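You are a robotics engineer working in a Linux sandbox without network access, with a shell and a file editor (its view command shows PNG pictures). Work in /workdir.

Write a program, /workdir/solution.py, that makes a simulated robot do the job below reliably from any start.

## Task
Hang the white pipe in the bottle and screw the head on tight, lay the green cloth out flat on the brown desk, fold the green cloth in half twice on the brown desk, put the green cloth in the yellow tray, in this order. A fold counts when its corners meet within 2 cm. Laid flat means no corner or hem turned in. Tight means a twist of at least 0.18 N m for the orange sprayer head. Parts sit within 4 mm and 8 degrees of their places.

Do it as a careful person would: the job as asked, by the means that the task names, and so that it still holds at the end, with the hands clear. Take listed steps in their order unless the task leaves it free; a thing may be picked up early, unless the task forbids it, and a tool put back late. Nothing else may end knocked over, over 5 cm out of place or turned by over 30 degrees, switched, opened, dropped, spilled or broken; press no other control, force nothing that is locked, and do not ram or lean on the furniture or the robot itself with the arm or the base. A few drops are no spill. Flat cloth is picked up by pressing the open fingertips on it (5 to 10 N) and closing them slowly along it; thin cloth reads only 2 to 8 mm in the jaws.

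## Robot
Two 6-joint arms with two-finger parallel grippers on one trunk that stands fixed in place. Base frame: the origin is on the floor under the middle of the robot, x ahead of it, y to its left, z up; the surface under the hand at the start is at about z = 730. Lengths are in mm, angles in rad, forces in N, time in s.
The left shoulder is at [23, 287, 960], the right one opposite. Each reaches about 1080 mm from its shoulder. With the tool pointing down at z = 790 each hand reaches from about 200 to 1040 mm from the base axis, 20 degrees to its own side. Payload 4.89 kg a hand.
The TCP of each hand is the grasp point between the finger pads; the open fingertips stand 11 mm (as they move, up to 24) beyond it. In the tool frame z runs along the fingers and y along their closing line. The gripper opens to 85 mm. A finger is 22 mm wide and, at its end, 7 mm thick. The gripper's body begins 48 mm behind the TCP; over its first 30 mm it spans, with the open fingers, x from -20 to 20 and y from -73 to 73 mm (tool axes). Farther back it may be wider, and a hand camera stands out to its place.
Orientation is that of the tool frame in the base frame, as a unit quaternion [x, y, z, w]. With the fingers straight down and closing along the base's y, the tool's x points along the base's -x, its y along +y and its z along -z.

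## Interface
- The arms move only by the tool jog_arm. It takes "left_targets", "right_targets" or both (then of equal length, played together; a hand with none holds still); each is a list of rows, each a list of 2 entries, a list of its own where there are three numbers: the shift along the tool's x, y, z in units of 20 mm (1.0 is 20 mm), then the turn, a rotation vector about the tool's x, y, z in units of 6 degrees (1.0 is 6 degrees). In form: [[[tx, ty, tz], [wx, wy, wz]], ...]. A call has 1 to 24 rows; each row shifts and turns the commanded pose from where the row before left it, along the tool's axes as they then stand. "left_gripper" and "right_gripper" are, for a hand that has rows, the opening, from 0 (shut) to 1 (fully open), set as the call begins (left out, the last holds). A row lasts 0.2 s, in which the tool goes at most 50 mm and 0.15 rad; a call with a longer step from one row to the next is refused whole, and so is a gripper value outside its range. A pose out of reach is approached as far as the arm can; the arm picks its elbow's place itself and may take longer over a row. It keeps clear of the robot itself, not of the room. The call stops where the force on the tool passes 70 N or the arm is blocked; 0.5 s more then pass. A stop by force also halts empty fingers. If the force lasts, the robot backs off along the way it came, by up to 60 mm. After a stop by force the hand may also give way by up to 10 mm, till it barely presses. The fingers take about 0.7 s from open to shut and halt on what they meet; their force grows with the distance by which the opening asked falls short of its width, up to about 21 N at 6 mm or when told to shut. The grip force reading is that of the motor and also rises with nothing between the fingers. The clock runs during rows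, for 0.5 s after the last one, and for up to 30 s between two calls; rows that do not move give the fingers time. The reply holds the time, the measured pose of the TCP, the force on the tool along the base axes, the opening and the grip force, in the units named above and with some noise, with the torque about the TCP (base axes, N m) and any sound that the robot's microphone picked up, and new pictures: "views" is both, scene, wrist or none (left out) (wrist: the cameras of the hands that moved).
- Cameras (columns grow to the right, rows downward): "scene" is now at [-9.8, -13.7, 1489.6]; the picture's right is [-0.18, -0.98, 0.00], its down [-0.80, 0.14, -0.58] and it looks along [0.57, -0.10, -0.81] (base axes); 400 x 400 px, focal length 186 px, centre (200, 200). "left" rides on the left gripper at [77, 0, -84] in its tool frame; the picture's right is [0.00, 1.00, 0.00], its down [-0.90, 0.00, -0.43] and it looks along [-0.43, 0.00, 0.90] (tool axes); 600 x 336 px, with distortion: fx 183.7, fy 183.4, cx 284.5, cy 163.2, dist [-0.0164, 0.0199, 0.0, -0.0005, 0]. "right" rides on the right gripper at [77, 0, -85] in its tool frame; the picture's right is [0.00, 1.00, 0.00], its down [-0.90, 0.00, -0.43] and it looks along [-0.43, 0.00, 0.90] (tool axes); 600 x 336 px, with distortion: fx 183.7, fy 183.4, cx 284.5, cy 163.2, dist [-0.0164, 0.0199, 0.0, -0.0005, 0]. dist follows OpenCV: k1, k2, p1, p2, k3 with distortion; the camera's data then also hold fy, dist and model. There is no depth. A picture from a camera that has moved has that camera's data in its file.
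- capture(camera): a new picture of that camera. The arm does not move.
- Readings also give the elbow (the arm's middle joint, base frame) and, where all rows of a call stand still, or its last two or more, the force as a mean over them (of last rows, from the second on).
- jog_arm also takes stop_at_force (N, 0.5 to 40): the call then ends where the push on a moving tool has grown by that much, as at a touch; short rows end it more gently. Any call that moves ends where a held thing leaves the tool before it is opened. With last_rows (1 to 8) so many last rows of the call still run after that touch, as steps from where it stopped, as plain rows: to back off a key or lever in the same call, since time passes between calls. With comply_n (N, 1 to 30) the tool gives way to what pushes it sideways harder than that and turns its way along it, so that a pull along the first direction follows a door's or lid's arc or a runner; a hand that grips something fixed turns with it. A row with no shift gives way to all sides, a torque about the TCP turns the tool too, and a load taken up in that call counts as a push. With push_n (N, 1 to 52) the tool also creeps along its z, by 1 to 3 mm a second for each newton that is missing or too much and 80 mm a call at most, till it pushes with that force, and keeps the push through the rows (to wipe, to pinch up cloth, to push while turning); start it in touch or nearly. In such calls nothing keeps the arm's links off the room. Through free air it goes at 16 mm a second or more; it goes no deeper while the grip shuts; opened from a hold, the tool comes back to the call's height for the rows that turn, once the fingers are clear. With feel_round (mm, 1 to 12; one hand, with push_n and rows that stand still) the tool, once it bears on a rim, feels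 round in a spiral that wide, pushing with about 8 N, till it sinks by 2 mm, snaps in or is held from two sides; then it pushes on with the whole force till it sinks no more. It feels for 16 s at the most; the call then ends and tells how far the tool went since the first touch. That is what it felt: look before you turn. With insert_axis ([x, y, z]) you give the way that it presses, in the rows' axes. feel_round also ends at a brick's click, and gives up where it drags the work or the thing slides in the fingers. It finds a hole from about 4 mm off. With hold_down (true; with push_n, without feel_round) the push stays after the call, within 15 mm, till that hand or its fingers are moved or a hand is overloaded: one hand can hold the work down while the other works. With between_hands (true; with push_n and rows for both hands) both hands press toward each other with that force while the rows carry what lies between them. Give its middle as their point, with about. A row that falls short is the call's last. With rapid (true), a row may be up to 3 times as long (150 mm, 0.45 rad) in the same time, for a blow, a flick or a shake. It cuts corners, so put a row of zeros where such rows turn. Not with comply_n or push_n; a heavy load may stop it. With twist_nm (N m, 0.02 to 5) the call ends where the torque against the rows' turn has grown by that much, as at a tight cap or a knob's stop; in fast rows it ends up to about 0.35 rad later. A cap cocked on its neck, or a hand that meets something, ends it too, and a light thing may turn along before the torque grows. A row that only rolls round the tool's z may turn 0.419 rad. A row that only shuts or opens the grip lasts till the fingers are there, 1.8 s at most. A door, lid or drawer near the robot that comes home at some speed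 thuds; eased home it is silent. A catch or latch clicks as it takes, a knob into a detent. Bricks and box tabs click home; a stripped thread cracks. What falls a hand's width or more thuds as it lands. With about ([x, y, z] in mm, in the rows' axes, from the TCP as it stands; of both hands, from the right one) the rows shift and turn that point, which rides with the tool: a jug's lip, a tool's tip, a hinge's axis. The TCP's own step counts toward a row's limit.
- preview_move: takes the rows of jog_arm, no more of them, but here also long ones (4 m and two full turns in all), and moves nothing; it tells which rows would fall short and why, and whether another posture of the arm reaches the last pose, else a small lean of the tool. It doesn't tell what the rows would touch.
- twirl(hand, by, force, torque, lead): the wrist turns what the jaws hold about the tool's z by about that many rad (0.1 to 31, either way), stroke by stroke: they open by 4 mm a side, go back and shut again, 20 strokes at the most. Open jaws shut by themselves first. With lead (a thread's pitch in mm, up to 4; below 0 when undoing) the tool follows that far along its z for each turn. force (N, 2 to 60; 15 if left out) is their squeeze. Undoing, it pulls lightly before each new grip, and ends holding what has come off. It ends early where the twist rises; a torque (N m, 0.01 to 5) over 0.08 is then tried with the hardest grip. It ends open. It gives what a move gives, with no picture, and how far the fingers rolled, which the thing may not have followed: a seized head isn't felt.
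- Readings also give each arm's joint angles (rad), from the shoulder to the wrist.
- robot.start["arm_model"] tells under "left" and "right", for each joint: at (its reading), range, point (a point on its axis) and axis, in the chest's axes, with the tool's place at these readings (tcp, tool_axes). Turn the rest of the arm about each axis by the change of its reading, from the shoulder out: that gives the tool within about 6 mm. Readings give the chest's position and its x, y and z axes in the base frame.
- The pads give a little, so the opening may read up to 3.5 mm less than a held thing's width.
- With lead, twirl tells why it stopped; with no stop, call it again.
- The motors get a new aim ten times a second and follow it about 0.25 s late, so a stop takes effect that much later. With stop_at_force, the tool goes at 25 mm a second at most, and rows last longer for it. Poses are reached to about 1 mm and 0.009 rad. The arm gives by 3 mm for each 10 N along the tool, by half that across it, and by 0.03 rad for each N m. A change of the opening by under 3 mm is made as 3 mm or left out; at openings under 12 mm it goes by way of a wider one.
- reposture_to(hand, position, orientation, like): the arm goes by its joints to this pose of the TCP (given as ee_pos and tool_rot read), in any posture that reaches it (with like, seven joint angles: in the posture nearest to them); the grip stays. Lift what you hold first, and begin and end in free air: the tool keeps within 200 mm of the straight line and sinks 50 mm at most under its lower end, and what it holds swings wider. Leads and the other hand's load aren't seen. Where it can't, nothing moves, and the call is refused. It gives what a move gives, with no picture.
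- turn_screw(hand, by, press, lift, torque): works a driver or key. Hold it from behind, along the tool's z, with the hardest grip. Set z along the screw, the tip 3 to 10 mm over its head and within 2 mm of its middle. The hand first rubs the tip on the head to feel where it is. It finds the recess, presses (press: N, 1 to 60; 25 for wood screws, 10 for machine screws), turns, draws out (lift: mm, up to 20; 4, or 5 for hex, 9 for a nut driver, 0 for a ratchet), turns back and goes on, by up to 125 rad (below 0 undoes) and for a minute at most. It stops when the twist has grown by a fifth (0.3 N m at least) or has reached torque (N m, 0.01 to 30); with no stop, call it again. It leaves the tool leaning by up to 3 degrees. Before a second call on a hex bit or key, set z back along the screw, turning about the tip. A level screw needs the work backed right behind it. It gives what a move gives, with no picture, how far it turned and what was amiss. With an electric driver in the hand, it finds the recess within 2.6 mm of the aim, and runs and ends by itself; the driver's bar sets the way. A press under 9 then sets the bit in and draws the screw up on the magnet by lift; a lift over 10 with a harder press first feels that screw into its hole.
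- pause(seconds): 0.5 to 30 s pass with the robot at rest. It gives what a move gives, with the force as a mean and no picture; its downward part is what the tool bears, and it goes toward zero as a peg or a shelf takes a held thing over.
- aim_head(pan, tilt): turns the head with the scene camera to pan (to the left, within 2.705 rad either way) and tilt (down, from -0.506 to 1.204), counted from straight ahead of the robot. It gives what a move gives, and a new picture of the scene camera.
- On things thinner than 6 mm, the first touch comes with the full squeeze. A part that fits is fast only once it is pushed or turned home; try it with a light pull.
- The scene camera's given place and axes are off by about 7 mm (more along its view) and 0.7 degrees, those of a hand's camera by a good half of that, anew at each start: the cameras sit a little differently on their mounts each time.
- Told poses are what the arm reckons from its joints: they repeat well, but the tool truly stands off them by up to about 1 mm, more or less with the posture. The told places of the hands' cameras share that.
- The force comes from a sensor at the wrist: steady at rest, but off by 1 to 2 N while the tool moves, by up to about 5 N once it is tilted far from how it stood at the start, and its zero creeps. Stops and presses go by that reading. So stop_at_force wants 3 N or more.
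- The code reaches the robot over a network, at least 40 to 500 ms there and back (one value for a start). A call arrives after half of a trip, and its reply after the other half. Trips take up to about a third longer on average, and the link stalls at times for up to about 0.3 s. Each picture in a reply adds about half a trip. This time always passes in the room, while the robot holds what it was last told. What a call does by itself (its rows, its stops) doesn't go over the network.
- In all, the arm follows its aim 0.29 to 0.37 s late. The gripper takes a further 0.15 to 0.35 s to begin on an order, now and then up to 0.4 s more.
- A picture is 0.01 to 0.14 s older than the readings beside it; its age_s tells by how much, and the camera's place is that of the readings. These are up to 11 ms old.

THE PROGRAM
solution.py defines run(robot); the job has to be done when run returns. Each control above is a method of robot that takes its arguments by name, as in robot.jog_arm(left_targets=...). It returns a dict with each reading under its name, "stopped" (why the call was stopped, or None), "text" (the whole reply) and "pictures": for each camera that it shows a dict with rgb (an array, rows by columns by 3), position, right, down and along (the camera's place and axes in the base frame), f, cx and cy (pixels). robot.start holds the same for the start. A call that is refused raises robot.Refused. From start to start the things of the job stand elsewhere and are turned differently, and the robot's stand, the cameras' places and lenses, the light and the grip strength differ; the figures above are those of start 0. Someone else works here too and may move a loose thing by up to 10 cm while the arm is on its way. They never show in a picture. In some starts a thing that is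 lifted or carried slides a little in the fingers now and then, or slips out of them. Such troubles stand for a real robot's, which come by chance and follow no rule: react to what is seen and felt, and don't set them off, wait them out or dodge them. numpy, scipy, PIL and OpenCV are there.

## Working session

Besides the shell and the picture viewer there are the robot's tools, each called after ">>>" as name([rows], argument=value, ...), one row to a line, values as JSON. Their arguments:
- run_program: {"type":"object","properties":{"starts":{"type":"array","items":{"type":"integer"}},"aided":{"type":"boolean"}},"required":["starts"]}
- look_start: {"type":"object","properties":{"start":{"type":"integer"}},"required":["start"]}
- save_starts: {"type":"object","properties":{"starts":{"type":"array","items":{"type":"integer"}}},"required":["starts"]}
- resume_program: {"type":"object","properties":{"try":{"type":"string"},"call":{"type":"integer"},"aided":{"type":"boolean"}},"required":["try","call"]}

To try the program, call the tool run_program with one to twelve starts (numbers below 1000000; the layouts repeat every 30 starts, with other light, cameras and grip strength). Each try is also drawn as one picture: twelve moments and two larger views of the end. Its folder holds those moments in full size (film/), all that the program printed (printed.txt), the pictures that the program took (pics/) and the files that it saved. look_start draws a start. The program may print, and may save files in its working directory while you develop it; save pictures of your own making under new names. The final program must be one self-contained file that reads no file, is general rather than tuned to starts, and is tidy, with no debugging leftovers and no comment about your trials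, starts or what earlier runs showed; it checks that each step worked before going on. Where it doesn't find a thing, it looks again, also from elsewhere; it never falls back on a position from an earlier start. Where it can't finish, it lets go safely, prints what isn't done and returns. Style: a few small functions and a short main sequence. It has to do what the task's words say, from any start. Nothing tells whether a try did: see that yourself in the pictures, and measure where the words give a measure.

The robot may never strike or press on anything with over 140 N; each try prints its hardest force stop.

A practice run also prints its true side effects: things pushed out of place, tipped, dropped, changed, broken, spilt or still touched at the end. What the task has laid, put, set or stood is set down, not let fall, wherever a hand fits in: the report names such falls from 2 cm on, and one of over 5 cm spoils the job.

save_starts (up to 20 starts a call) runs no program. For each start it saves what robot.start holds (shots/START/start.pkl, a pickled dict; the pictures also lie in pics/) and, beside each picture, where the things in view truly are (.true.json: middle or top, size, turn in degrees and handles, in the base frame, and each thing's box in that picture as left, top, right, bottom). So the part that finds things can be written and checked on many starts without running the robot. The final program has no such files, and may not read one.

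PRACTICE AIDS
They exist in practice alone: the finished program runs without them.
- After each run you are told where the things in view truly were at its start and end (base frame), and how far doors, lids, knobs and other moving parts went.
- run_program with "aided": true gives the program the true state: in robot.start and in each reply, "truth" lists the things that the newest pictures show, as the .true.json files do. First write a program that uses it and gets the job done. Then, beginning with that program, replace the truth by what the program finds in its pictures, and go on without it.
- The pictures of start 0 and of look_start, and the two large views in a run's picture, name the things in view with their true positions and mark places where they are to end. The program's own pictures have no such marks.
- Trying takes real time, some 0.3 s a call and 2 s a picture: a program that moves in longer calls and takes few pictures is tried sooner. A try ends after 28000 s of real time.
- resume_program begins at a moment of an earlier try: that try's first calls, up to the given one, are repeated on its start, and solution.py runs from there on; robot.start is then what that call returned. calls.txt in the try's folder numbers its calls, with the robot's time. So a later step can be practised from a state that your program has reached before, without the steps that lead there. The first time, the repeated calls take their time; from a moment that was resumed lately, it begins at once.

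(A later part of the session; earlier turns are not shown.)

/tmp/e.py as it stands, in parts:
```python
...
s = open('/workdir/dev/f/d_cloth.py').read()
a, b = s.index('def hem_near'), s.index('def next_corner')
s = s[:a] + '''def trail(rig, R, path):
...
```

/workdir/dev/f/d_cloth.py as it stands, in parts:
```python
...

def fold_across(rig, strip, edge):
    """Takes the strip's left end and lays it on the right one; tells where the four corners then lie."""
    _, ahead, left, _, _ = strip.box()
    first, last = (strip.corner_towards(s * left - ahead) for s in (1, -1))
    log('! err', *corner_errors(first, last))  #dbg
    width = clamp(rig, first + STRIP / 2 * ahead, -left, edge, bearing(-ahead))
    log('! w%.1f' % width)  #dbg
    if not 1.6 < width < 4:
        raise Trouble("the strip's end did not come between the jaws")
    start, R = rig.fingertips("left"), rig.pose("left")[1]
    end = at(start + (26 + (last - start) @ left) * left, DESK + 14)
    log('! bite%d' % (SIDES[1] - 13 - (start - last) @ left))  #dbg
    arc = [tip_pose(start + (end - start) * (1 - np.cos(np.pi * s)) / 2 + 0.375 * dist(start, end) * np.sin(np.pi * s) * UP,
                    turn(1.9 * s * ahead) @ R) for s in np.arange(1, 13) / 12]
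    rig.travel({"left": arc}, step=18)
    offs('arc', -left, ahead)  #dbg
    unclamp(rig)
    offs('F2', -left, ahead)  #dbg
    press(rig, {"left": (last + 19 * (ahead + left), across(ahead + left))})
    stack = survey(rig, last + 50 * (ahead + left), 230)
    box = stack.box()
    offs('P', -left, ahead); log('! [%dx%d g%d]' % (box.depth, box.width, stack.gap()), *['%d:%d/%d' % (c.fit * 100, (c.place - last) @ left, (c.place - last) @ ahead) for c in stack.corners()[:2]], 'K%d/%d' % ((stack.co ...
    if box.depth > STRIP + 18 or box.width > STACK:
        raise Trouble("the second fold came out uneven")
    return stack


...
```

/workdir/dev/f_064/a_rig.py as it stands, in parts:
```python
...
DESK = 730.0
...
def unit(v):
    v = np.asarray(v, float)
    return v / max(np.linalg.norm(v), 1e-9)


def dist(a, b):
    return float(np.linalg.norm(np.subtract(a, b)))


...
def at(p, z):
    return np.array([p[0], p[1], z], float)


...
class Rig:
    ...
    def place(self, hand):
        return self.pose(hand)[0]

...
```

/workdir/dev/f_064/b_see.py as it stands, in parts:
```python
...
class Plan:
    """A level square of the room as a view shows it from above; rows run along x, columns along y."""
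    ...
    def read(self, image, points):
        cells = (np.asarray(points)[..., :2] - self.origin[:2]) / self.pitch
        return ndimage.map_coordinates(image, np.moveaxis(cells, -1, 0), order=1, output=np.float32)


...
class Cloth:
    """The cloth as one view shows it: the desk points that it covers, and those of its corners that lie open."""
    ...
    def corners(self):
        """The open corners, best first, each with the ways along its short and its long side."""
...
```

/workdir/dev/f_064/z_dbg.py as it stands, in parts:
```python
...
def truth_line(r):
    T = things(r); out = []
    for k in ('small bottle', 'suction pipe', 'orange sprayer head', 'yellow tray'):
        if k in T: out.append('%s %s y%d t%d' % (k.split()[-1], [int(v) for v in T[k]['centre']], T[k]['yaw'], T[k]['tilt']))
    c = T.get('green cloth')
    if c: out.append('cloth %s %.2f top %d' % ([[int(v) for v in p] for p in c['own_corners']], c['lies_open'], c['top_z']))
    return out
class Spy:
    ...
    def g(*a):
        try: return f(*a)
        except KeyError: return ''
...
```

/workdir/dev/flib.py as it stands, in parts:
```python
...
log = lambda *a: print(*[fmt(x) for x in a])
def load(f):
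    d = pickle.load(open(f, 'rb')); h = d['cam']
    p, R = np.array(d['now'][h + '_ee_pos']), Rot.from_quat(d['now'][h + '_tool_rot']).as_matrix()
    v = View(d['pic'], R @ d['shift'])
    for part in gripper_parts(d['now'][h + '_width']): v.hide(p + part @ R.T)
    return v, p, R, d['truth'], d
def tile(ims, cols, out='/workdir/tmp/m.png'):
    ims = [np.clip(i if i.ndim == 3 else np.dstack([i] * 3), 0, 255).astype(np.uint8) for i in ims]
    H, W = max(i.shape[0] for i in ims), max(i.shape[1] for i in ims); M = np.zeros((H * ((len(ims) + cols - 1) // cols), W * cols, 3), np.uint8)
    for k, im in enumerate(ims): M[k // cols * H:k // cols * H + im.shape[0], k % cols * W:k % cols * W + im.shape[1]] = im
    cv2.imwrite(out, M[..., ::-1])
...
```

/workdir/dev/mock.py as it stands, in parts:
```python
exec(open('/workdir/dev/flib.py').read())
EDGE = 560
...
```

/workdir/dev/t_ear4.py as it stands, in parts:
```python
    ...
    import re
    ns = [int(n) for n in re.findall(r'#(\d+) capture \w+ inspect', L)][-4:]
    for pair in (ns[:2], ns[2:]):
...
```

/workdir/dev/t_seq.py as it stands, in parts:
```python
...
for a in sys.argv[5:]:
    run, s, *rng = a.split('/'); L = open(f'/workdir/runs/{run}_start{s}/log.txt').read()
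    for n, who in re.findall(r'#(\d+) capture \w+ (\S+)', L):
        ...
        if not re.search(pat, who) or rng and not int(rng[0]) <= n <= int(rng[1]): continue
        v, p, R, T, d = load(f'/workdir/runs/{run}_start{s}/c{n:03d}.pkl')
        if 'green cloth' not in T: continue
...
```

>>> run_program(starts=[332,362,340,370,342,372,344,374,348,378,358,388], aided=true)

```text
start 332: the program ran to its end; ended at 359 s after 162 calls; force stops 0; side effects: none; picture: runs/065_start332/film.png
truly, at the start (base frame, mm): small bottle middle [401.0, -266.0, 809.0], turned 163.0 degrees; suction pipe middle [552.0, -256.0, 741.0], turned 163.0 degrees; orange sprayer head middle [446.0, -175.0, 764.0], turned 163.0 degrees; green cloth middle [540.0, 185.0, 749.0], its own corners [[590.0, 203.0, 732.0], [637.0, 119.0, 758.0], [498.0, 191.0, 731.0], [552.0, 293.0, 738.0]], 27% lying open; brown desk top [613.0, -45.0, 730.0], turned -90.0 degrees; round tray top [494.0, -237.0, 734.0], turned 163.0 degrees; yellow tray middle [494.0, -237.0, 756.0], turned 163.0 degrees
truly, at the end (base frame, mm): small bottle middle [468.0, -303.0, 809.0], turned 163.0 degrees; suction pipe middle [620.0, -293.0, 741.0], turned 163.0 degrees; orange sprayer head middle [513.0, -212.0, 764.0], turned 163.0 degrees; green cloth middle [565.0, 339.0, 734.0], its own corners [[499.0, 265.0, 735.0], [500.0, 273.0, 736.0], [502.0, 260.0, 731.0], [501.0, 264.0, 732.0]], 27% lying open; brown desk top [613.0, -45.0, 730.0], turned -90.0 degrees; round tray top [561.0, -273.0, 734.0], turned 163.0 degrees; yellow tray middle [561.0, -273.0, 756.0], turned 163.0 degrees

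start 362: the program ran to its end; ended at 437 s after 196 calls; force stops 0; side effects: none; picture: runs/065_start362/film.png
truly, at the start (base frame, mm): small bottle middle [401.0, -266.0, 809.0], turned 163.0 degrees; suction pipe middle [552.0, -256.0, 741.0], turned 163.0 degrees; orange sprayer head middle [446.0, -175.0, 764.0], turned 163.0 degrees; green cloth middle [540.0, 185.0, 749.0], its own corners [[590.0, 203.0, 732.0], [637.0, 119.0, 758.0], [498.0, 191.0, 731.0], [552.0, 293.0, 738.0]], 27% lying open; brown desk top [613.0, -45.0, 730.0], turned -90.0 degrees; round tray top [494.0, -237.0, 734.0], turned 163.0 degrees; yellow tray middle [494.0, -237.0, 756.0], turned 163.0 degrees
truly, at the end (base frame, mm): small bottle middle [467.0, -301.0, 809.0], turned 162.0 degrees; suction pipe middle [618.0, -293.0, 741.0], turned 162.0 degrees; orange sprayer head middle [512.0, -210.0, 764.0], turned 162.0 degrees; green cloth middle [564.0, 337.0, 734.0], its own corners [[502.0, 261.0, 731.0], [497.0, 264.0, 735.0], [498.0, 261.0, 737.0], [502.0, 269.0, 739.0]], 27% lying open; brown desk top [613.0, -45.0, 730.0], turned -90.0 degrees; round tray top [560.0, -273.0, 734.0], turned 162.0 degrees; yellow tray middle [560.0, -273.0, 756.0], turned 162.0 degrees

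start 340: the program ran to its end; ended at 472 s after 204 calls; force stops 0; side effects: none; picture: runs/065_start340/film.png
truly, at the start (base frame, mm): small bottle middle [440.0, -398.0, 809.0], turned 150.0 degrees; suction pipe middle [590.0, -422.0, 741.0], turned 150.0 degrees; orange sprayer head middle [504.0, -319.0, 764.0], turned 150.0 degrees; green cloth middle [635.0, 299.0, 753.0], its own corners [[689.0, 287.0, 731.0], [678.0, 206.0, 761.0], [588.0, 329.0, 731.0], [693.0, 385.0, 735.0]], 25% lying open; brown desk top [663.0, 5.0, 730.0], turned -90.0 degrees; round tray top [537.0, -391.0, 734.0], turned 150.0 degrees; yellow tray middle [537.0, -391.0, 756.0], turned 150.0 degrees
truly, at the end (base frame, mm): small bottle middle [466.0, -283.0, 809.0], turned 153.0 degrees; suction pipe middle [616.0, -306.0, 741.0], turned 151.0 degrees; orange sprayer head middle [539.0, -254.0, 764.0], turned 148.0 degrees; green cloth middle [516.0, 389.0, 735.0], its own corners [[456.0, 324.0, 731.0], [451.0, 322.0, 732.0], [453.0, 328.0, 744.0], [474.0, 331.0, 750.0]], 26% lying open; brown desk top [663.0, 5.0, 730.0], turned -90.0 degrees; yellow tray middle [563.0, -274.0, 756.0], turned 151.0 degrees

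start 370: the program ran to its end; ended at 330 s after 138 calls; force stops 0; side effects: none; picture: runs/065_start370/film.png
truly, at the start (base frame, mm): small bottle middle [441.0, -398.0, 809.0], turned 150.0 degrees; suction pipe middle [590.0, -422.0, 741.0], turned 150.0 degrees; orange sprayer head middle [504.0, -319.0, 764.0], turned 150.0 degrees; green cloth middle [635.0, 299.0, 753.0], its own corners [[689.0, 287.0, 731.0], [678.0, 207.0, 761.0], [588.0, 330.0, 731.0], [693.0, 386.0, 735.0]], 25% lying open; brown desk top [663.0, 5.0, 730.0], turned -90.0 degrees; round tray top [537.0, -390.0, 734.0], turned 150.0 degrees; yellow tray middle [537.0, -390.0, 756.0], turned 150.0 degrees
truly, at the end (base frame, mm): small bottle middle [462.0, -279.0, 809.0], turned 150.0 degrees; suction pipe middle [611.0, -303.0, 741.0], turned 150.0 degrees; orange sprayer head middle [525.0, -201.0, 764.0], turned 150.0 degrees; green cloth middle [524.0, 480.0, 732.0], its own corners [[507.0, 624.0, 704.0], [472.0, 625.0, 711.0], [453.0, 320.0, 731.0], [451.0, 335.0, 733.0]], 49% lying open; brown desk top [663.0, 5.0, 730.0], turned -90.0 degrees; round tray top [559.0, -272.0, 734.0], turned 150.0 degrees; yellow tray middle [559.0, -272.0, 756.0], turned 150.0 degrees

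start 342: the program ran to its end; ended at 333 s after 143 calls; force stops 0; side effects: none; picture: runs/065_start342/film.png
truly, at the start (base frame, mm): small bottle middle [555.0, -285.0, 809.0], turned 81.0 degrees; suction pipe middle [586.0, -434.0, 741.0], turned 81.0 degrees; orange sprayer head middle [651.0, -317.0, 764.0], turned 81.0 degrees; green cloth middle [639.0, 293.0, 754.0], its own corners [[671.0, 287.0, 731.0], [678.0, 211.0, 742.0], [621.0, 201.0, 736.0], [672.0, 389.0, 736.0]], 20% lying open; brown desk top [713.0, -45.0, 730.0], turned -90.0 degrees; round tray top [597.0, -373.0, 734.0], turned 81.0 degrees; yellow tray middle [597.0, -373.0, 756.0], turned 81.0 degrees
truly, at the end (base frame, mm): small bottle middle [513.0, -186.0, 809.0], turned 81.0 degrees; suction pipe middle [544.0, -335.0, 741.0], turned 81.0 degrees; orange sprayer head middle [609.0, -217.0, 764.0], turned 81.0 degrees; green cloth middle [565.0, 420.0, 732.0], its own corners [[522.0, 260.0, 744.0], [492.0, 275.0, 747.0], [505.0, 581.0, 713.0], [503.0, 568.0, 730.0]], 53% lying open; brown desk top [713.0, -45.0, 730.0], turned -90.0 degrees; round tray top [554.0, -274.0, 734.0], turned 81.0 degrees; yellow tray middle [554.0, -274.0, 756.0], turned 81.0 degrees

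start 372: the program ran to its end; ended at 286 s after 125 calls; force stops 0; side effects: none; picture: runs/065_start372/film.png
truly, at the start (base frame, mm): small bottle middle [555.0, -285.0, 809.0], turned 81.0 degrees; suction pipe middle [586.0, -434.0, 741.0], turned 81.0 degrees; orange sprayer head middle [651.0, -317.0, 764.0], turned 81.0 degrees; green cloth middle [639.0, 293.0, 754.0], its own corners [[671.0, 287.0, 731.0], [678.0, 211.0, 742.0], [621.0, 201.0, 736.0], [672.0, 389.0, 736.0]], 20% lying open; brown desk top [713.0, -45.0, 730.0], turned -90.0 degrees; round tray top [597.0, -373.0, 734.0], turned 81.0 degrees; yellow tray middle [597.0, -373.0, 756.0], turned 81.0 degrees
truly, at the end (base frame, mm): small bottle middle [514.0, -184.0, 809.0], turned 80.0 degrees; suction pipe middle [544.0, -332.0, 741.0], turned 80.0 degrees; orange sprayer head middle [610.0, -215.0, 764.0], turned 81.0 degrees; green cloth middle [566.0, 409.0, 733.0], its own corners [[473.0, 552.0, 738.0], [536.0, 576.0, 736.0], [502.0, 265.0, 732.0], [514.0, 240.0, 731.0]], 55% lying open; brown desk top [713.0, -45.0, 730.0], turned -90.0 degrees; round tray top [555.0, -272.0, 734.0], turned 80.0 degrees; yellow tray middle [555.0, -272.0, 756.0], turned 80.0 degrees

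start 344: the program ran to its end; ended at 423 s after 162 calls; force stops 0; side effects: none; picture: runs/065_start344/film.png
truly, at the start (base frame, mm): small bottle middle [813.0, -188.0, 809.0], turned 10.0 degrees; suction pipe middle [682.0, -265.0, 741.0], turned 10.0 degrees; orange sprayer head middle [814.0, -289.0, 764.0], turned 10.0 degrees; green cloth middle [648.0, 342.0, 751.0], its own corners [[664.0, 322.0, 731.0], [677.0, 253.0, 740.0], [669.0, 350.0, 776.0], [697.0, 434.0, 731.0]], 23% lying open; brown desk top [713.0, 5.0, 730.0], turned -90.0 degrees; round tray top [743.0, -255.0, 734.0], turned 10.0 degrees
truly, at the end (base frame, mm): small bottle middle [553.0, -204.0, 809.0], turned 10.0 degrees; suction pipe middle [423.0, -282.0, 741.0], turned 10.0 degrees; orange sprayer head middle [555.0, -306.0, 764.0], turned 10.0 degrees; green cloth middle [515.0, 386.0, 734.0], its own corners [[456.0, 309.0, 736.0], [454.0, 316.0, 737.0], [450.0, 309.0, 731.0], [448.0, 308.0, 734.0]], 27% lying open; brown desk top [713.0, 5.0, 730.0], turned -90.0 degrees; round tray top [484.0, -272.0, 734.0], turned 10.0 degrees; yellow tray middle [484.0, -272.0, 756.0], turned 10.0 degrees

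start 374: the program ran to its end; ended at 389 s after 161 calls; force stops 0; side effects: none; picture: runs/065_start374/film.png
truly, at the start (base frame, mm): small bottle middle [813.0, -188.0, 809.0], turned 10.0 degrees; suction pipe middle [682.0, -265.0, 741.0], turned 10.0 degrees; orange sprayer head middle [814.0, -289.0, 764.0], turned 10.0 degrees; green cloth middle [648.0, 342.0, 751.0], its own corners [[664.0, 322.0, 731.0], [677.0, 253.0, 740.0], [669.0, 350.0, 776.0], [697.0, 434.0, 731.0]], 23% lying open; brown desk top [713.0, 5.0, 730.0], turned -90.0 degrees; round tray top [743.0, -255.0, 734.0], turned 10.0 degrees; yellow tray middle [743.0, -255.0, 756.0], turned 10.0 degrees
truly, at the end (base frame, mm): small bottle middle [556.0, -205.0, 809.0], turned 10.0 degrees; suction pipe middle [426.0, -283.0, 741.0], turned 10.0 degrees; orange sprayer head middle [559.0, -306.0, 764.0], turned 10.0 degrees; green cloth middle [515.0, 392.0, 734.0], its own corners [[448.0, 321.0, 737.0], [452.0, 321.0, 735.0], [453.0, 320.0, 741.0], [452.0, 316.0, 740.0]], 26% lying open; brown desk top [713.0, 5.0, 730.0], turned -90.0 degrees; round tray top [487.0, -274.0, 734.0], turned 10.0 degrees; yellow tray middle [487.0, -274.0, 756.0], turned 10.0 degrees

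start 348: the program ran to its end; ended at 441 s after 186 calls; force stops 0; side effects: none; picture: runs/065_start348/film.png
truly, at the start (base frame, mm): small bottle middle [649.0, -154.0, 809.0], turned 137.0 degrees; suction pipe middle [789.0, -211.0, 741.0], turned 137.0 degrees; orange sprayer head middle [728.0, -92.0, 764.0], turned 137.0 degrees; green cloth middle [617.0, 284.0, 753.0], its own corners [[675.0, 263.0, 750.0], [654.0, 193.0, 740.0], [570.0, 248.0, 731.0], [677.0, 356.0, 744.0]], 19% lying open; brown desk top [713.0, 5.0, 730.0], turned -90.0 degrees; round tray top [745.0, -169.0, 734.0], turned 137.0 degrees; yellow tray middle [745.0, -169.0, 756.0], turned 137.0 degrees
truly, at the end (base frame, mm): small bottle middle [463.0, -255.0, 809.0], turned 137.0 degrees; suction pipe middle [603.0, -311.0, 741.0], turned 137.0 degrees; orange sprayer head middle [542.0, -192.0, 764.0], turned 137.0 degrees; green cloth middle [507.0, 386.0, 734.0], its own corners [[435.0, 312.0, 732.0], [441.0, 323.0, 731.0], [442.0, 319.0, 736.0], [438.0, 318.0, 734.0]], 27% lying open; brown desk top [713.0, 5.0, 730.0], turned -90.0 degrees; round tray top [559.0, -269.0, 734.0], turned 137.0 degrees; yellow tray middle [559.0, -269.0, 756.0], turned 137.0 degrees

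start 378: the program ran to its end; ended at 326 s after 145 calls; force stops 0; side effects: none; picture: runs/065_start378/film.png
truly, at the start (base frame, mm): small bottle middle [649.0, -154.0, 809.0], turned 137.0 degrees; suction pipe middle [789.0, -211.0, 741.0], turned 137.0 degrees; orange sprayer head middle [728.0, -92.0, 764.0], turned 137.0 degrees; green cloth middle [617.0, 284.0, 753.0], its own corners [[675.0, 263.0, 750.0], [654.0, 193.0, 740.0], [570.0, 248.0, 731.0], [677.0, 356.0, 744.0]], 19% lying open; brown desk top [713.0, 5.0, 730.0], turned -90.0 degrees; round tray top [745.0, -169.0, 734.0], turned 137.0 degrees; yellow tray middle [745.0, -169.0, 756.0], turned 137.0 degrees
truly, at the end (base frame, mm): small bottle middle [467.0, -259.0, 809.0], turned 137.0 degrees; suction pipe middle [607.0, -316.0, 741.0], turned 137.0 degrees; orange sprayer head middle [546.0, -196.0, 764.0], turned 137.0 degrees; green cloth middle [516.0, 385.0, 734.0], its own corners [[452.0, 308.0, 732.0], [454.0, 312.0, 731.0], [456.0, 310.0, 736.0], [453.0, 310.0, 734.0]], 27% lying open; brown desk top [713.0, 5.0, 730.0], turned -90.0 degrees; round tray top [562.0, -273.0, 734.0], turned 137.0 degrees; yellow tray middle [562.0, -273.0, 756.0], turned 137.0 degrees

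start 358: the program ran to its end; ended at 455 s after 192 calls; force stops 0; side effects: none; picture: runs/065_start358/film.png
truly, at the start (base frame, mm): small bottle middle [531.0, -231.0, 809.0], turned 96.0 degrees; suction pipe middle [600.0, -366.0, 741.0], turned 96.0 degrees; orange sprayer head middle [632.0, -236.0, 764.0], turned 96.0 degrees; green cloth middle [624.0, 182.0, 755.0], its own corners [[667.0, 183.0, 735.0], [684.0, 106.0, 739.0], [577.0, 127.0, 801.0], [651.0, 281.0, 740.0]], 20% lying open; brown desk top [713.0, -95.0, 730.0], turned -90.0 degrees; round tray top [595.0, -305.0, 734.0], turned 96.0 degrees; yellow tray middle [595.0, -305.0, 756.0], turned 96.0 degrees
truly, at the end (base frame, mm): small bottle middle [498.0, -203.0, 809.0], turned 97.0 degrees; suction pipe middle [568.0, -337.0, 741.0], turned 97.0 degrees; orange sprayer head middle [598.0, -206.0, 764.0], turned 97.0 degrees; green cloth middle [567.0, 288.0, 734.0], its own corners [[504.0, 211.0, 736.0], [508.0, 217.0, 737.0], [503.0, 211.0, 731.0], [500.0, 213.0, 732.0]], 26% lying open; brown desk top [713.0, -95.0, 730.0], turned -90.0 degrees; round tray top [562.0, -276.0, 734.0], turned 97.0 degrees; yellow tray middle [562.0, -276.0, 756.0], turned 97.0 degrees

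start 388: the program ran to its end; ended at 326 s after 146 calls; force stops 0; side effects: none; picture: runs/065_start388/film.png
truly, at the start (base frame, mm): small bottle middle [531.0, -231.0, 809.0], turned 96.0 degrees; suction pipe middle [600.0, -365.0, 741.0], turned 96.0 degrees; orange sprayer head middle [633.0, -235.0, 764.0], turned 96.0 degrees; green cloth middle [624.0, 182.0, 755.0], its own corners [[667.0, 183.0, 735.0], [684.0, 107.0, 739.0], [577.0, 127.0, 801.0], [651.0, 282.0, 740.0]], 20% lying open; brown desk top [713.0, -95.0, 730.0], turned -90.0 degrees; round tray top [595.0, -304.0, 734.0], turned 96.0 degrees; yellow tray middle [595.0, -304.0, 756.0], turned 96.0 degrees
truly, at the end (base frame, mm): small bottle middle [498.0, -203.0, 809.0], turned 96.0 degrees; suction pipe middle [568.0, -338.0, 741.0], turned 97.0 degrees; orange sprayer head middle [599.0, -207.0, 764.0], turned 97.0 degrees; green cloth middle [567.0, 378.0, 732.0], its own corners [[507.0, 511.0, 700.0], [526.0, 530.0, 758.0], [498.0, 221.0, 731.0], [504.0, 222.0, 731.0]], 50% lying open; brown desk top [713.0, -95.0, 730.0], turned -90.0 degrees; round tray top [562.0, -276.0, 734.0], turned 96.0 degrees; yellow tray middle [562.0, -276.0, 756.0], turned 96.0 degrees
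```

```bash
cd /workdir/dev; cat > c.sh <<'E'
#!/bin/bash
python3 /workdir/dev/s.py $1 c $2 | sed 's/ moved max[0-9]* t[0-9]* over[-0-9]* h[-0-9.]* [-0-9,?]*//g; s/ t[0-9]*\/[0-9]*//g; s/ rim [0-9.]* \[[^]]*\]//g; s/\(\[[0-9x]* g[0-9]* a[0-9]*\] o[0-9]*\) \1/\1/g; s/ err [-0-9,?]* [-0-9,?]* s [^>]*>/ >/; s/ arc max[^F]*F2/ F2/g; s/ F2 \(max[0-9]*\) [^P]*P/ F2 \1 P/g; s/ hk[01]\/[0-9]*//g'
E
chmod +x c.sh; ./c.sh 065
```

```text
332: 21 drag shake p3.0 open83 0,4 p2.2 hem p3.0 S337 B0 p3.0 S286 B1 p2.2 S273 [263x310 g10 a90] o96 [276x308 g10 a93] o100 fits 85 77 84 77 sides 282 281 317 306 true 272 273 314 310 416 411 z 1 1 1 1 p2.2,2.2 fits 86 78 85 79 sides 281 282 318 308 true 272 273 315 314 418 414 z 1 1 1 1 t288 |#131 p3.0,3.0 S282 F0 3/5 F1 3/6 [139x312 g14] over18 19/-8 15/-8 > 22/1 18/0 w2.2 bite19 F2 max14 P max14 0/-1/5 -7/0/6 5/1/1 1/0/2 t16 [139x129 g9] 87:6/-4 79:134/0 K7/1 t359
340: 18 drag shake p3.9 clean69 2,3 p2.3 hem p3.2 S345 B0 p2.8 S229 [291x273 g38 a84] o89 [303x274 g40 a87] o92 p2.3 p2.8 S242 [274x274 g22 a77] o81 open80 -9,1 p2.3 B1 p3.2 S324 B0 p2.1 S224 [299x269 g13 a86] o91 [306x274 g13 a89] o94 fits 88 76 58 54 sides 272 265 297 310 true 255 266 287 299 394 390 z 1 19 1 7 p2.3,2.3 fits 86 70 79 76 sides 275 280 299 297 true 256 273 285 294 394 390 z 1 23 1 9 t398 |#172 p3.2,2.8 S270 F0 4/23 F1 3/29 [140x302 g14] over16 2/0 2/-16 > 0/1 9/-8 w2.8 bite23 F2 max33 P max30 2/-2/1 4/-7/2 -1/-5/14 -4/15/20 t23 [139x122 g14] 83:118/-2 79:-8/0 K-5/5 t472
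342: 18 drag shake p2.4 shake p3.1 open77 -1,3 p3.1 hem p2.0 S332 B1 p3.1 S268 [270x309 g22 a89] o95 [274x309 g11 a93] o100 fits 65 84 75 86 sides 284 280 303 312 true 269 271 299 314 407 409 z 6 1 12 5 p2.4,2.4 fits 81 81 79 68 sides 284 269 309 310 true 272 257 308 311 400 413 z 7 1 8 1 t294 |#128 p2.7,2.7 S282 F0 18/34 F1 21/33 [150x316 g25] over16 25/-17 12/0 TROUBLE the first fold came out uneven#143 t332
344: 19 drag shake p2.5 open74 -1,5 p3.1 hem p2.5 S344 hem p2.5 S329 B1 p2.8 S269 [274x309 g30 a88] o94 [277x309 g13 a93] o99 fits 85 73 87 79 sides 276 285 311 302 true 267 274 315 310 411 416 z 1 1 7 1 p2.5,2.5 fits 87 81 86 81 sides 280 283 310 306 true 271 275 314 315 414 419 z 1 1 7 1 t340 |#131 p2.8,2.8 S282 F0 5/7 F1 5/6 [139x311 g11] over16 16/-3 19/-5 > 17/4 20/3 w2.5 bite14 F2 max11 P max10 1/4/6 -5/1/7 1/-2/1 2/-4/4 t14 [142x128 g9] 87:5/1 83:135/0 K9/3 t422
348: 18 drag shake p7.2 shake p3.1 clean59 ? p3.1 hem hem p2.9 S297 B0 p1.6 REACH#98 S209 [286x262 g42 a71] o76 p2.9 p2.9 S242 [302x278 g25 a90] o96 [311x273 g16 a92] o99 fits 68 66 89 79 sides 277 282 296 297 true 274 275 309 306 406 417 z 2 1 1 9 p1.9,2.4 fits 71 77 87 65 sides 280 282 306 304 true 274 269 308 301 399 416 z 2 2 1 1 t363 |#155 p2.9,2.9 S282 F0 10/12 F1 13/13 [138x312 g12] over12 23/-5 15/3 > 23/4 15/6 w2.4 bite12 F2 max11 P max12 6/-3/2 -5/1/1 -1/2/6 0/0/4 t16 [139x128 g8] 87:4/5 79:134/5 K8/5 t440
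358: 21 drag shake p4.4 clean77 0,3 p3.0 hem p3.0 S328 B1 p2.2 S263 [263x295 g47 a76] o81 p2.2 p2.2 S280 [268x308 g17 a88] o94 [274x312 g22 a93] o98 p1.9 p2.2 S280 [272x312 g14 a92] o97 [274x310 g19 a93] o100 fits 83 60 83 79 sides 281 283 312 292 true 264 269 314 313 414 409 z 1 1 1 16 p2.2,1.9 fits 85 70 85 80 sides 281 279 313 310 true 268 271 314 315 416 413 z 1 1 1 10 t380 |#161 p2.2,3.0 S282 F0 3/3 F1 3/3 [140x312 g11] over18 19/-9 19/-9 > 22/-3 22/-3 w2.2 bite18 F2 max15 P max10 2/0/6 -4/4/7 2/0/1 0/-3/2 t17 [139x128 g10] 86:3/0 81:133/-1 K5/5 t454
362: 21 drag shake p3.6 shake p3.9 clean64 -8,-20 p11.2 hem p2.3 S332 B0 p3.1 S286 B1 p2.3 S267 [254x305 g32 a78] o84 p2.3 p2.9 S280 [271x309 g10 a93] o98 [275x309 g10 a94] o100 fits 81 74 77 84 sides 282 283 307 311 true 271 272 310 313 416 410 z 1 1 8 1 p2.1,2.3 fits 85 76 84 81 sides 273 281 311 310 true 266 272 313 314 418 407 z 1 3 5 1 t367 |#165 p2.9,2.3 S282 F0 5/7 F1 5/7 [140x310 g12] over16 20/-9 18/-8 > 24/-1 21/-1 w2.3 bite17 F2 max10 P max11 2/2/1 0/-2/5 2/-1/7 -5/2/9 t15 [140x134 g12] 88:5/0 80:134/0 K-1/6 t437
370: 18 drag shake p2.3 shake p3.6 open73 4,-1 p2.9 B1 p2.3 S324 B0 p2.9 S227 [307x270 g13 a90] o96 [312x272 g11 a93] o99 fits 83 86 71 80 sides 277 280 308 313 true 268 263 314 313 411 411 z 1 3 1 1 p3.2,2.3 fits 84 69 80 79 sides 278 282 312 300 true 257 272 313 310 414 404 z 1 1 1 1 t288 |#123 p2.3,2.9 S282 F0 14/39 F1 15/35 [136x317 g33] over34 20/-26 21/-19 TROUBLE the first fold came out uneven#138 t329
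372: 18 drag shake p3.6 open75 0,3 p2.8 hem p2.8 S343 B0 p2.8 S227 [309x275 g16 a91] o97 [314x275 g12 a93] o100 fits 84 79 85 86 sides 278 281 313 312 true 267 275 313 314 415 414 z 8 3 1 6 p2.4,3.6 fits 0 0 85 82 sides 276 269 319 318 true 257 259 317 311 405 408 z 4 1 1 9 t244 |#110 p2.4,2.8 S282 F0 27/68 F1 27/67 [160x326 g36] over16 -3/8 21/6 TROUBLE the first fold came out uneven#125 t286
374: 19 drag shake p2.0 shake p6.0 clean69 2,2 p2.4 hem p2.4 S352 B1 p2.8 S268 [266x304 g13 a88] o95 [272x308 g14 a91] o99 fits 77 82 64 85 sides 280 281 302 310 true 270 274 303 311 416 403 z 1 1 4 5 p2.8,2.4 fits 82 81 77 76 sides 282 281 307 309 true 273 271 307 311 413 409 z 1 1 1 1 t308 |#130 p2.8,2.8 S282 F0 3/5 F1 5/6 [138x304 g19] over18 21/-14 24/-10 > 26/1 26/2 w2.4 bite23 F2 max7 P max7 -1/-3/7 -1/0/5 0/1/11 3/0/10 t14 [138x127 g8] 89:0/0 81:129/-1 K2/2 t388
378: 18 drag shake p12.0 clean59 6,-13 p3.2 hem p2.4 S309 B0 p2.4 REACH#76 S206 [296x270 g25 a83] o87 [309x270 g11 a92] o97 fits 84 84 59 60 sides 278 279 303 311 true 269 267 296 311 395 414 z 15 1 8 9 p2.4,2.4 fits 85 84 76 74 sides 281 277 309 308 true 270 268 304 312 402 415 z 13 1 1 11 t250 |#114 p2.8,2.8 S282 F0 7/17 F1 7/22 [138x314 g11] over16 22/-8 12/12 > 24/3 10/14 w2.8 bite12 F2 max8 P max6 2/-1/2 -2/0/1 0/2/6 0/0/4 t14 [138x128 g8] 89:3/0 81:133/0 K6/1 t325
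388: 18 drag shake p4.3 clean55 -11,33 p2.9 hem p3.1 S293 B1 p2.4 S228 [267x302 g49 a81] o87 p2.4 p2.9 S280 [271x311 g20 a90] o95 [274x311 g11 a93] o99 fits 72 76 81 67 sides 285 282 297 293 true 270 270 309 310 403 417 z 22 1 1 7 p2.4,2.4 fits 75 78 83 77 sides 283 284 300 308 true 271 274 312 313 412 418 z 19 1 1 2 t284 |#130 p2.4,2.4 S271 F0 7/21 F1 6/63 [140x312 g30] over28 5/-30 24/28 TROUBLE the first fold came out uneven#146 t325
```

```bash
cd /workdir/dev; cat > t_insp.py <<'E'
exec(open('/workdir/dev/flib.py').read())
import re
# last inspections (both hands, before / after) and the strip
ims = []; H, S = 165, 0.9
for a in sys.argv[1:]:
    run, s = a.split('/'); L = open(f'/workdir/runs/{run}_start{s}/log.txt').read()
    L = L.split('fold_across')[0].split('AGAIN')[0]
    ns = [int(n) for n in re.findall(r'#(\d+) capture \w+ inspect', L)][-4:] + [int(n) for n in re.findall(r'#(\d+) capture \w+ survey<fold_length', L)][-1:]
    for n in ns:
        v, p, R, T, d = load(f'/workdir/runs/{run}_start{s}/c{n:03d}.pkl')
        K = np.array(T['green cloth']['own_corners'], float); c = K.mean(0) if n == ns[-1] else at(p, 730)
        P = Plan(v, c, H, DESK + 2, 1 / S); im = P.rgb[::-1, ::-1]; im = np.ascontiguousarray(np.clip(im * 125 / max(np.median(im[im > 0]), 30), 0, 255).astype(np.uint8))
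        px = lambda q: (int(S * (H - (q[1] - c[1]))), int(S * (H - (q[0] - c[0]))))
        for i, k in enumerate(K): cv2.circle(im, px(k), 2, (255, 0, 0), -1); cv2.putText(im, '%d z%d' % (i, k[2] - DESK), px(k), 0, .38, (255, 255, 0))
        cv2.putText(im, '%s #%d' % (s, n), (2, 12), 0, .42, (255, 255, 255)); ims.append(im)
tile(ims, 5)
E
python3 t_insp.py 065/342 065/370 065/372 065/388 065/340
```

```text
(no output)
```

View /workdir/tmp/m.png

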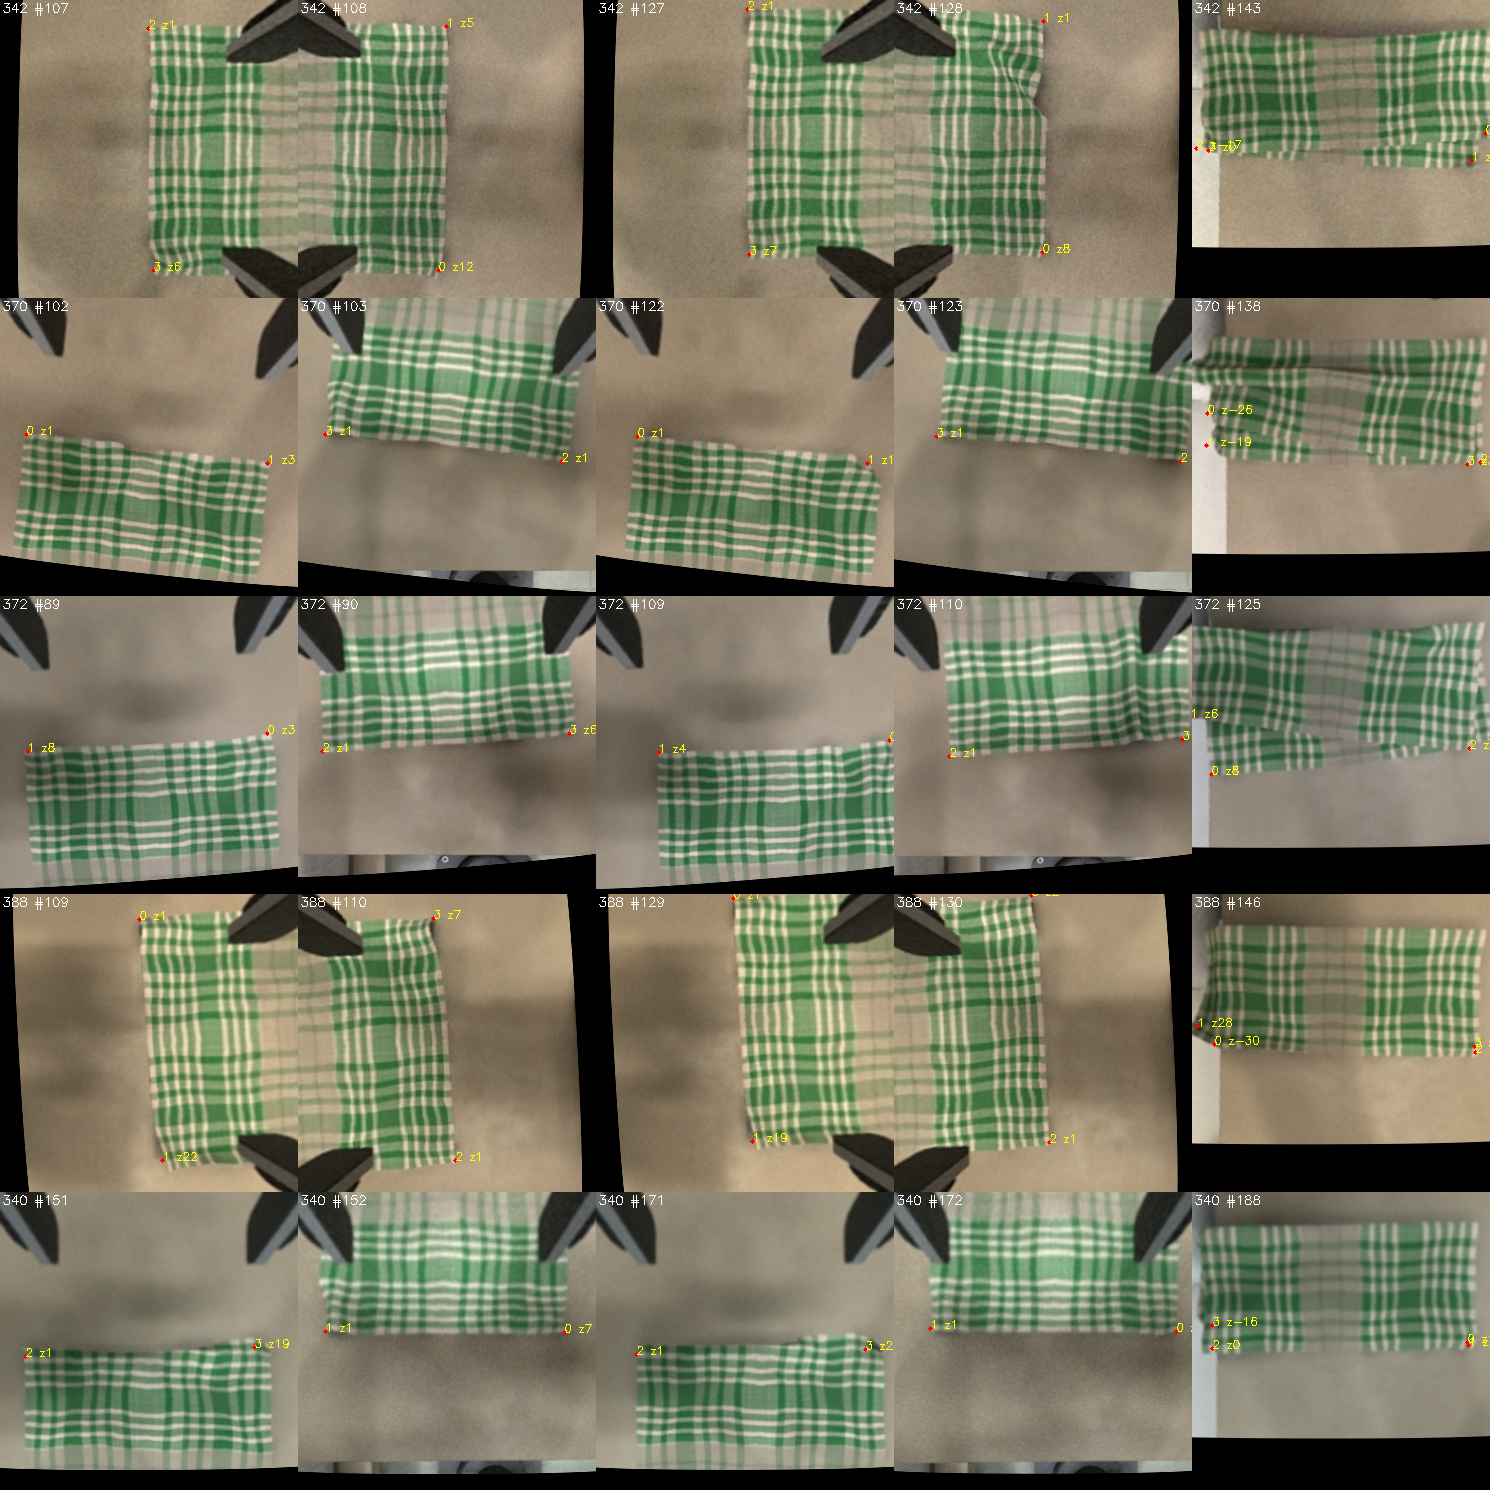

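```bash
cd /workdir/dev; cat > t_clean.py <<'E'
exec(open('/workdir/dev/flib.py').read())
import re
from multiprocessing import Pool
def job(r):
    L = open(r + '/log.txt').read().split('pinch<')[0]
    ns = [int(n) for n in re.findall(r'#(\d+) capture left survey<(?:take_tip|first_hold|open_corner)', L)]
    if not ns: return ''
    n0 = [int(n) for n in re.findall(r'#(\d+) capture left survey<find_cloth', L)][-1]
    v, p, R, T, d = load(f'{r}/c{n0:03d}.pkl'); K = np.array(T['green cloth']['own_corners'], float)
    tip, inward = Cloth(v, K.mean(0)).tip(unit([0.7, 1, 0]))
    v, p, R, T, d = load(f'{r}/c{ns[0]:03d}.pkl'); K = np.array(T['green cloth']['own_corners'], float)
    cl = Cloth(v, tip - 37 * inward); tip, inward = cl.tip(-inward)
    cs = [c for c in cl.corners() if dist(c.place, tip) < 30][:1]
    return ' '.join('L%d:%d/e%d/t%d' % (int(r[-3:]) % 30, c.fit * 100, dist(c.place[:2], K[3][:2]), dist(c.place, tip)) for c in cs) or 'L%d:-' % (int(r[-3:]) % 30)
print('  '.join(sorted(Pool(2).map(job, sorted(glob.glob('/workdir/runs/05[018]_start*') + glob.glob('/workdir/runs/06[45]_start*'))), key=lambda s: s.split(':')[-1])))
E
python3 t_clean.py
```

```text
L12:-  L12:-  L12:31/e10/t13  L12:31/e11/t13  L10:31/e24/t8  L10:32/e10/t18  L18:32/e15/t10  L2:33/e20/t5  L10:34/e10/t16  L2:34/e11/t15  L10:35/e8/t16  L18:37/e20/t13  L18:39/e12/t13  L28:44/e21/t11  L28:44/e21/t12  L28:44/e21/t13  L28:46/e20/t12  L18:46/e24/t10  L14:50/e8/t9  L14:51/e22/t12  L14:52/e6/t10  L2:52/e7/t17  L14:52/e7/t9  L14:53/e8/t10  L2:54/e5/t16  L15:58/e11/t15  L3:61/e3/t11  L6:61/e4/t10  L3:62/e2/t12  L24:64/e2/t12  L15:65/e11/t11  L29:66/e0/t11  L11:66/e13/t8  L19:67/e3/t12  L0:68/e2/t12  L22:72/e0/t11  L22:74/e2/t11  L7:77/e2/t12  L4:80/e118/t10  L16:80/e2/t13  L25:81/e2/t12  L5:81/e2/t14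  L15:81/e5/t11  L16:82/e0/t12  L8:82/e137/t11  L21:82/e4/t12  L4:84/e3/t11  L26:85/e0/t10  L1:85/e0/t11  L8:85/e1/t12  L23:85/e2/t10  L9:85/e2/t10  L12:85/e3/t10  L20:85/e3/t11  L27:86/e3/t11  L9:87/e1/t10  L13:87/e2/t11  L17:87/e3/t11  L13:87/e4/t10  L17:88/e0/t10
```

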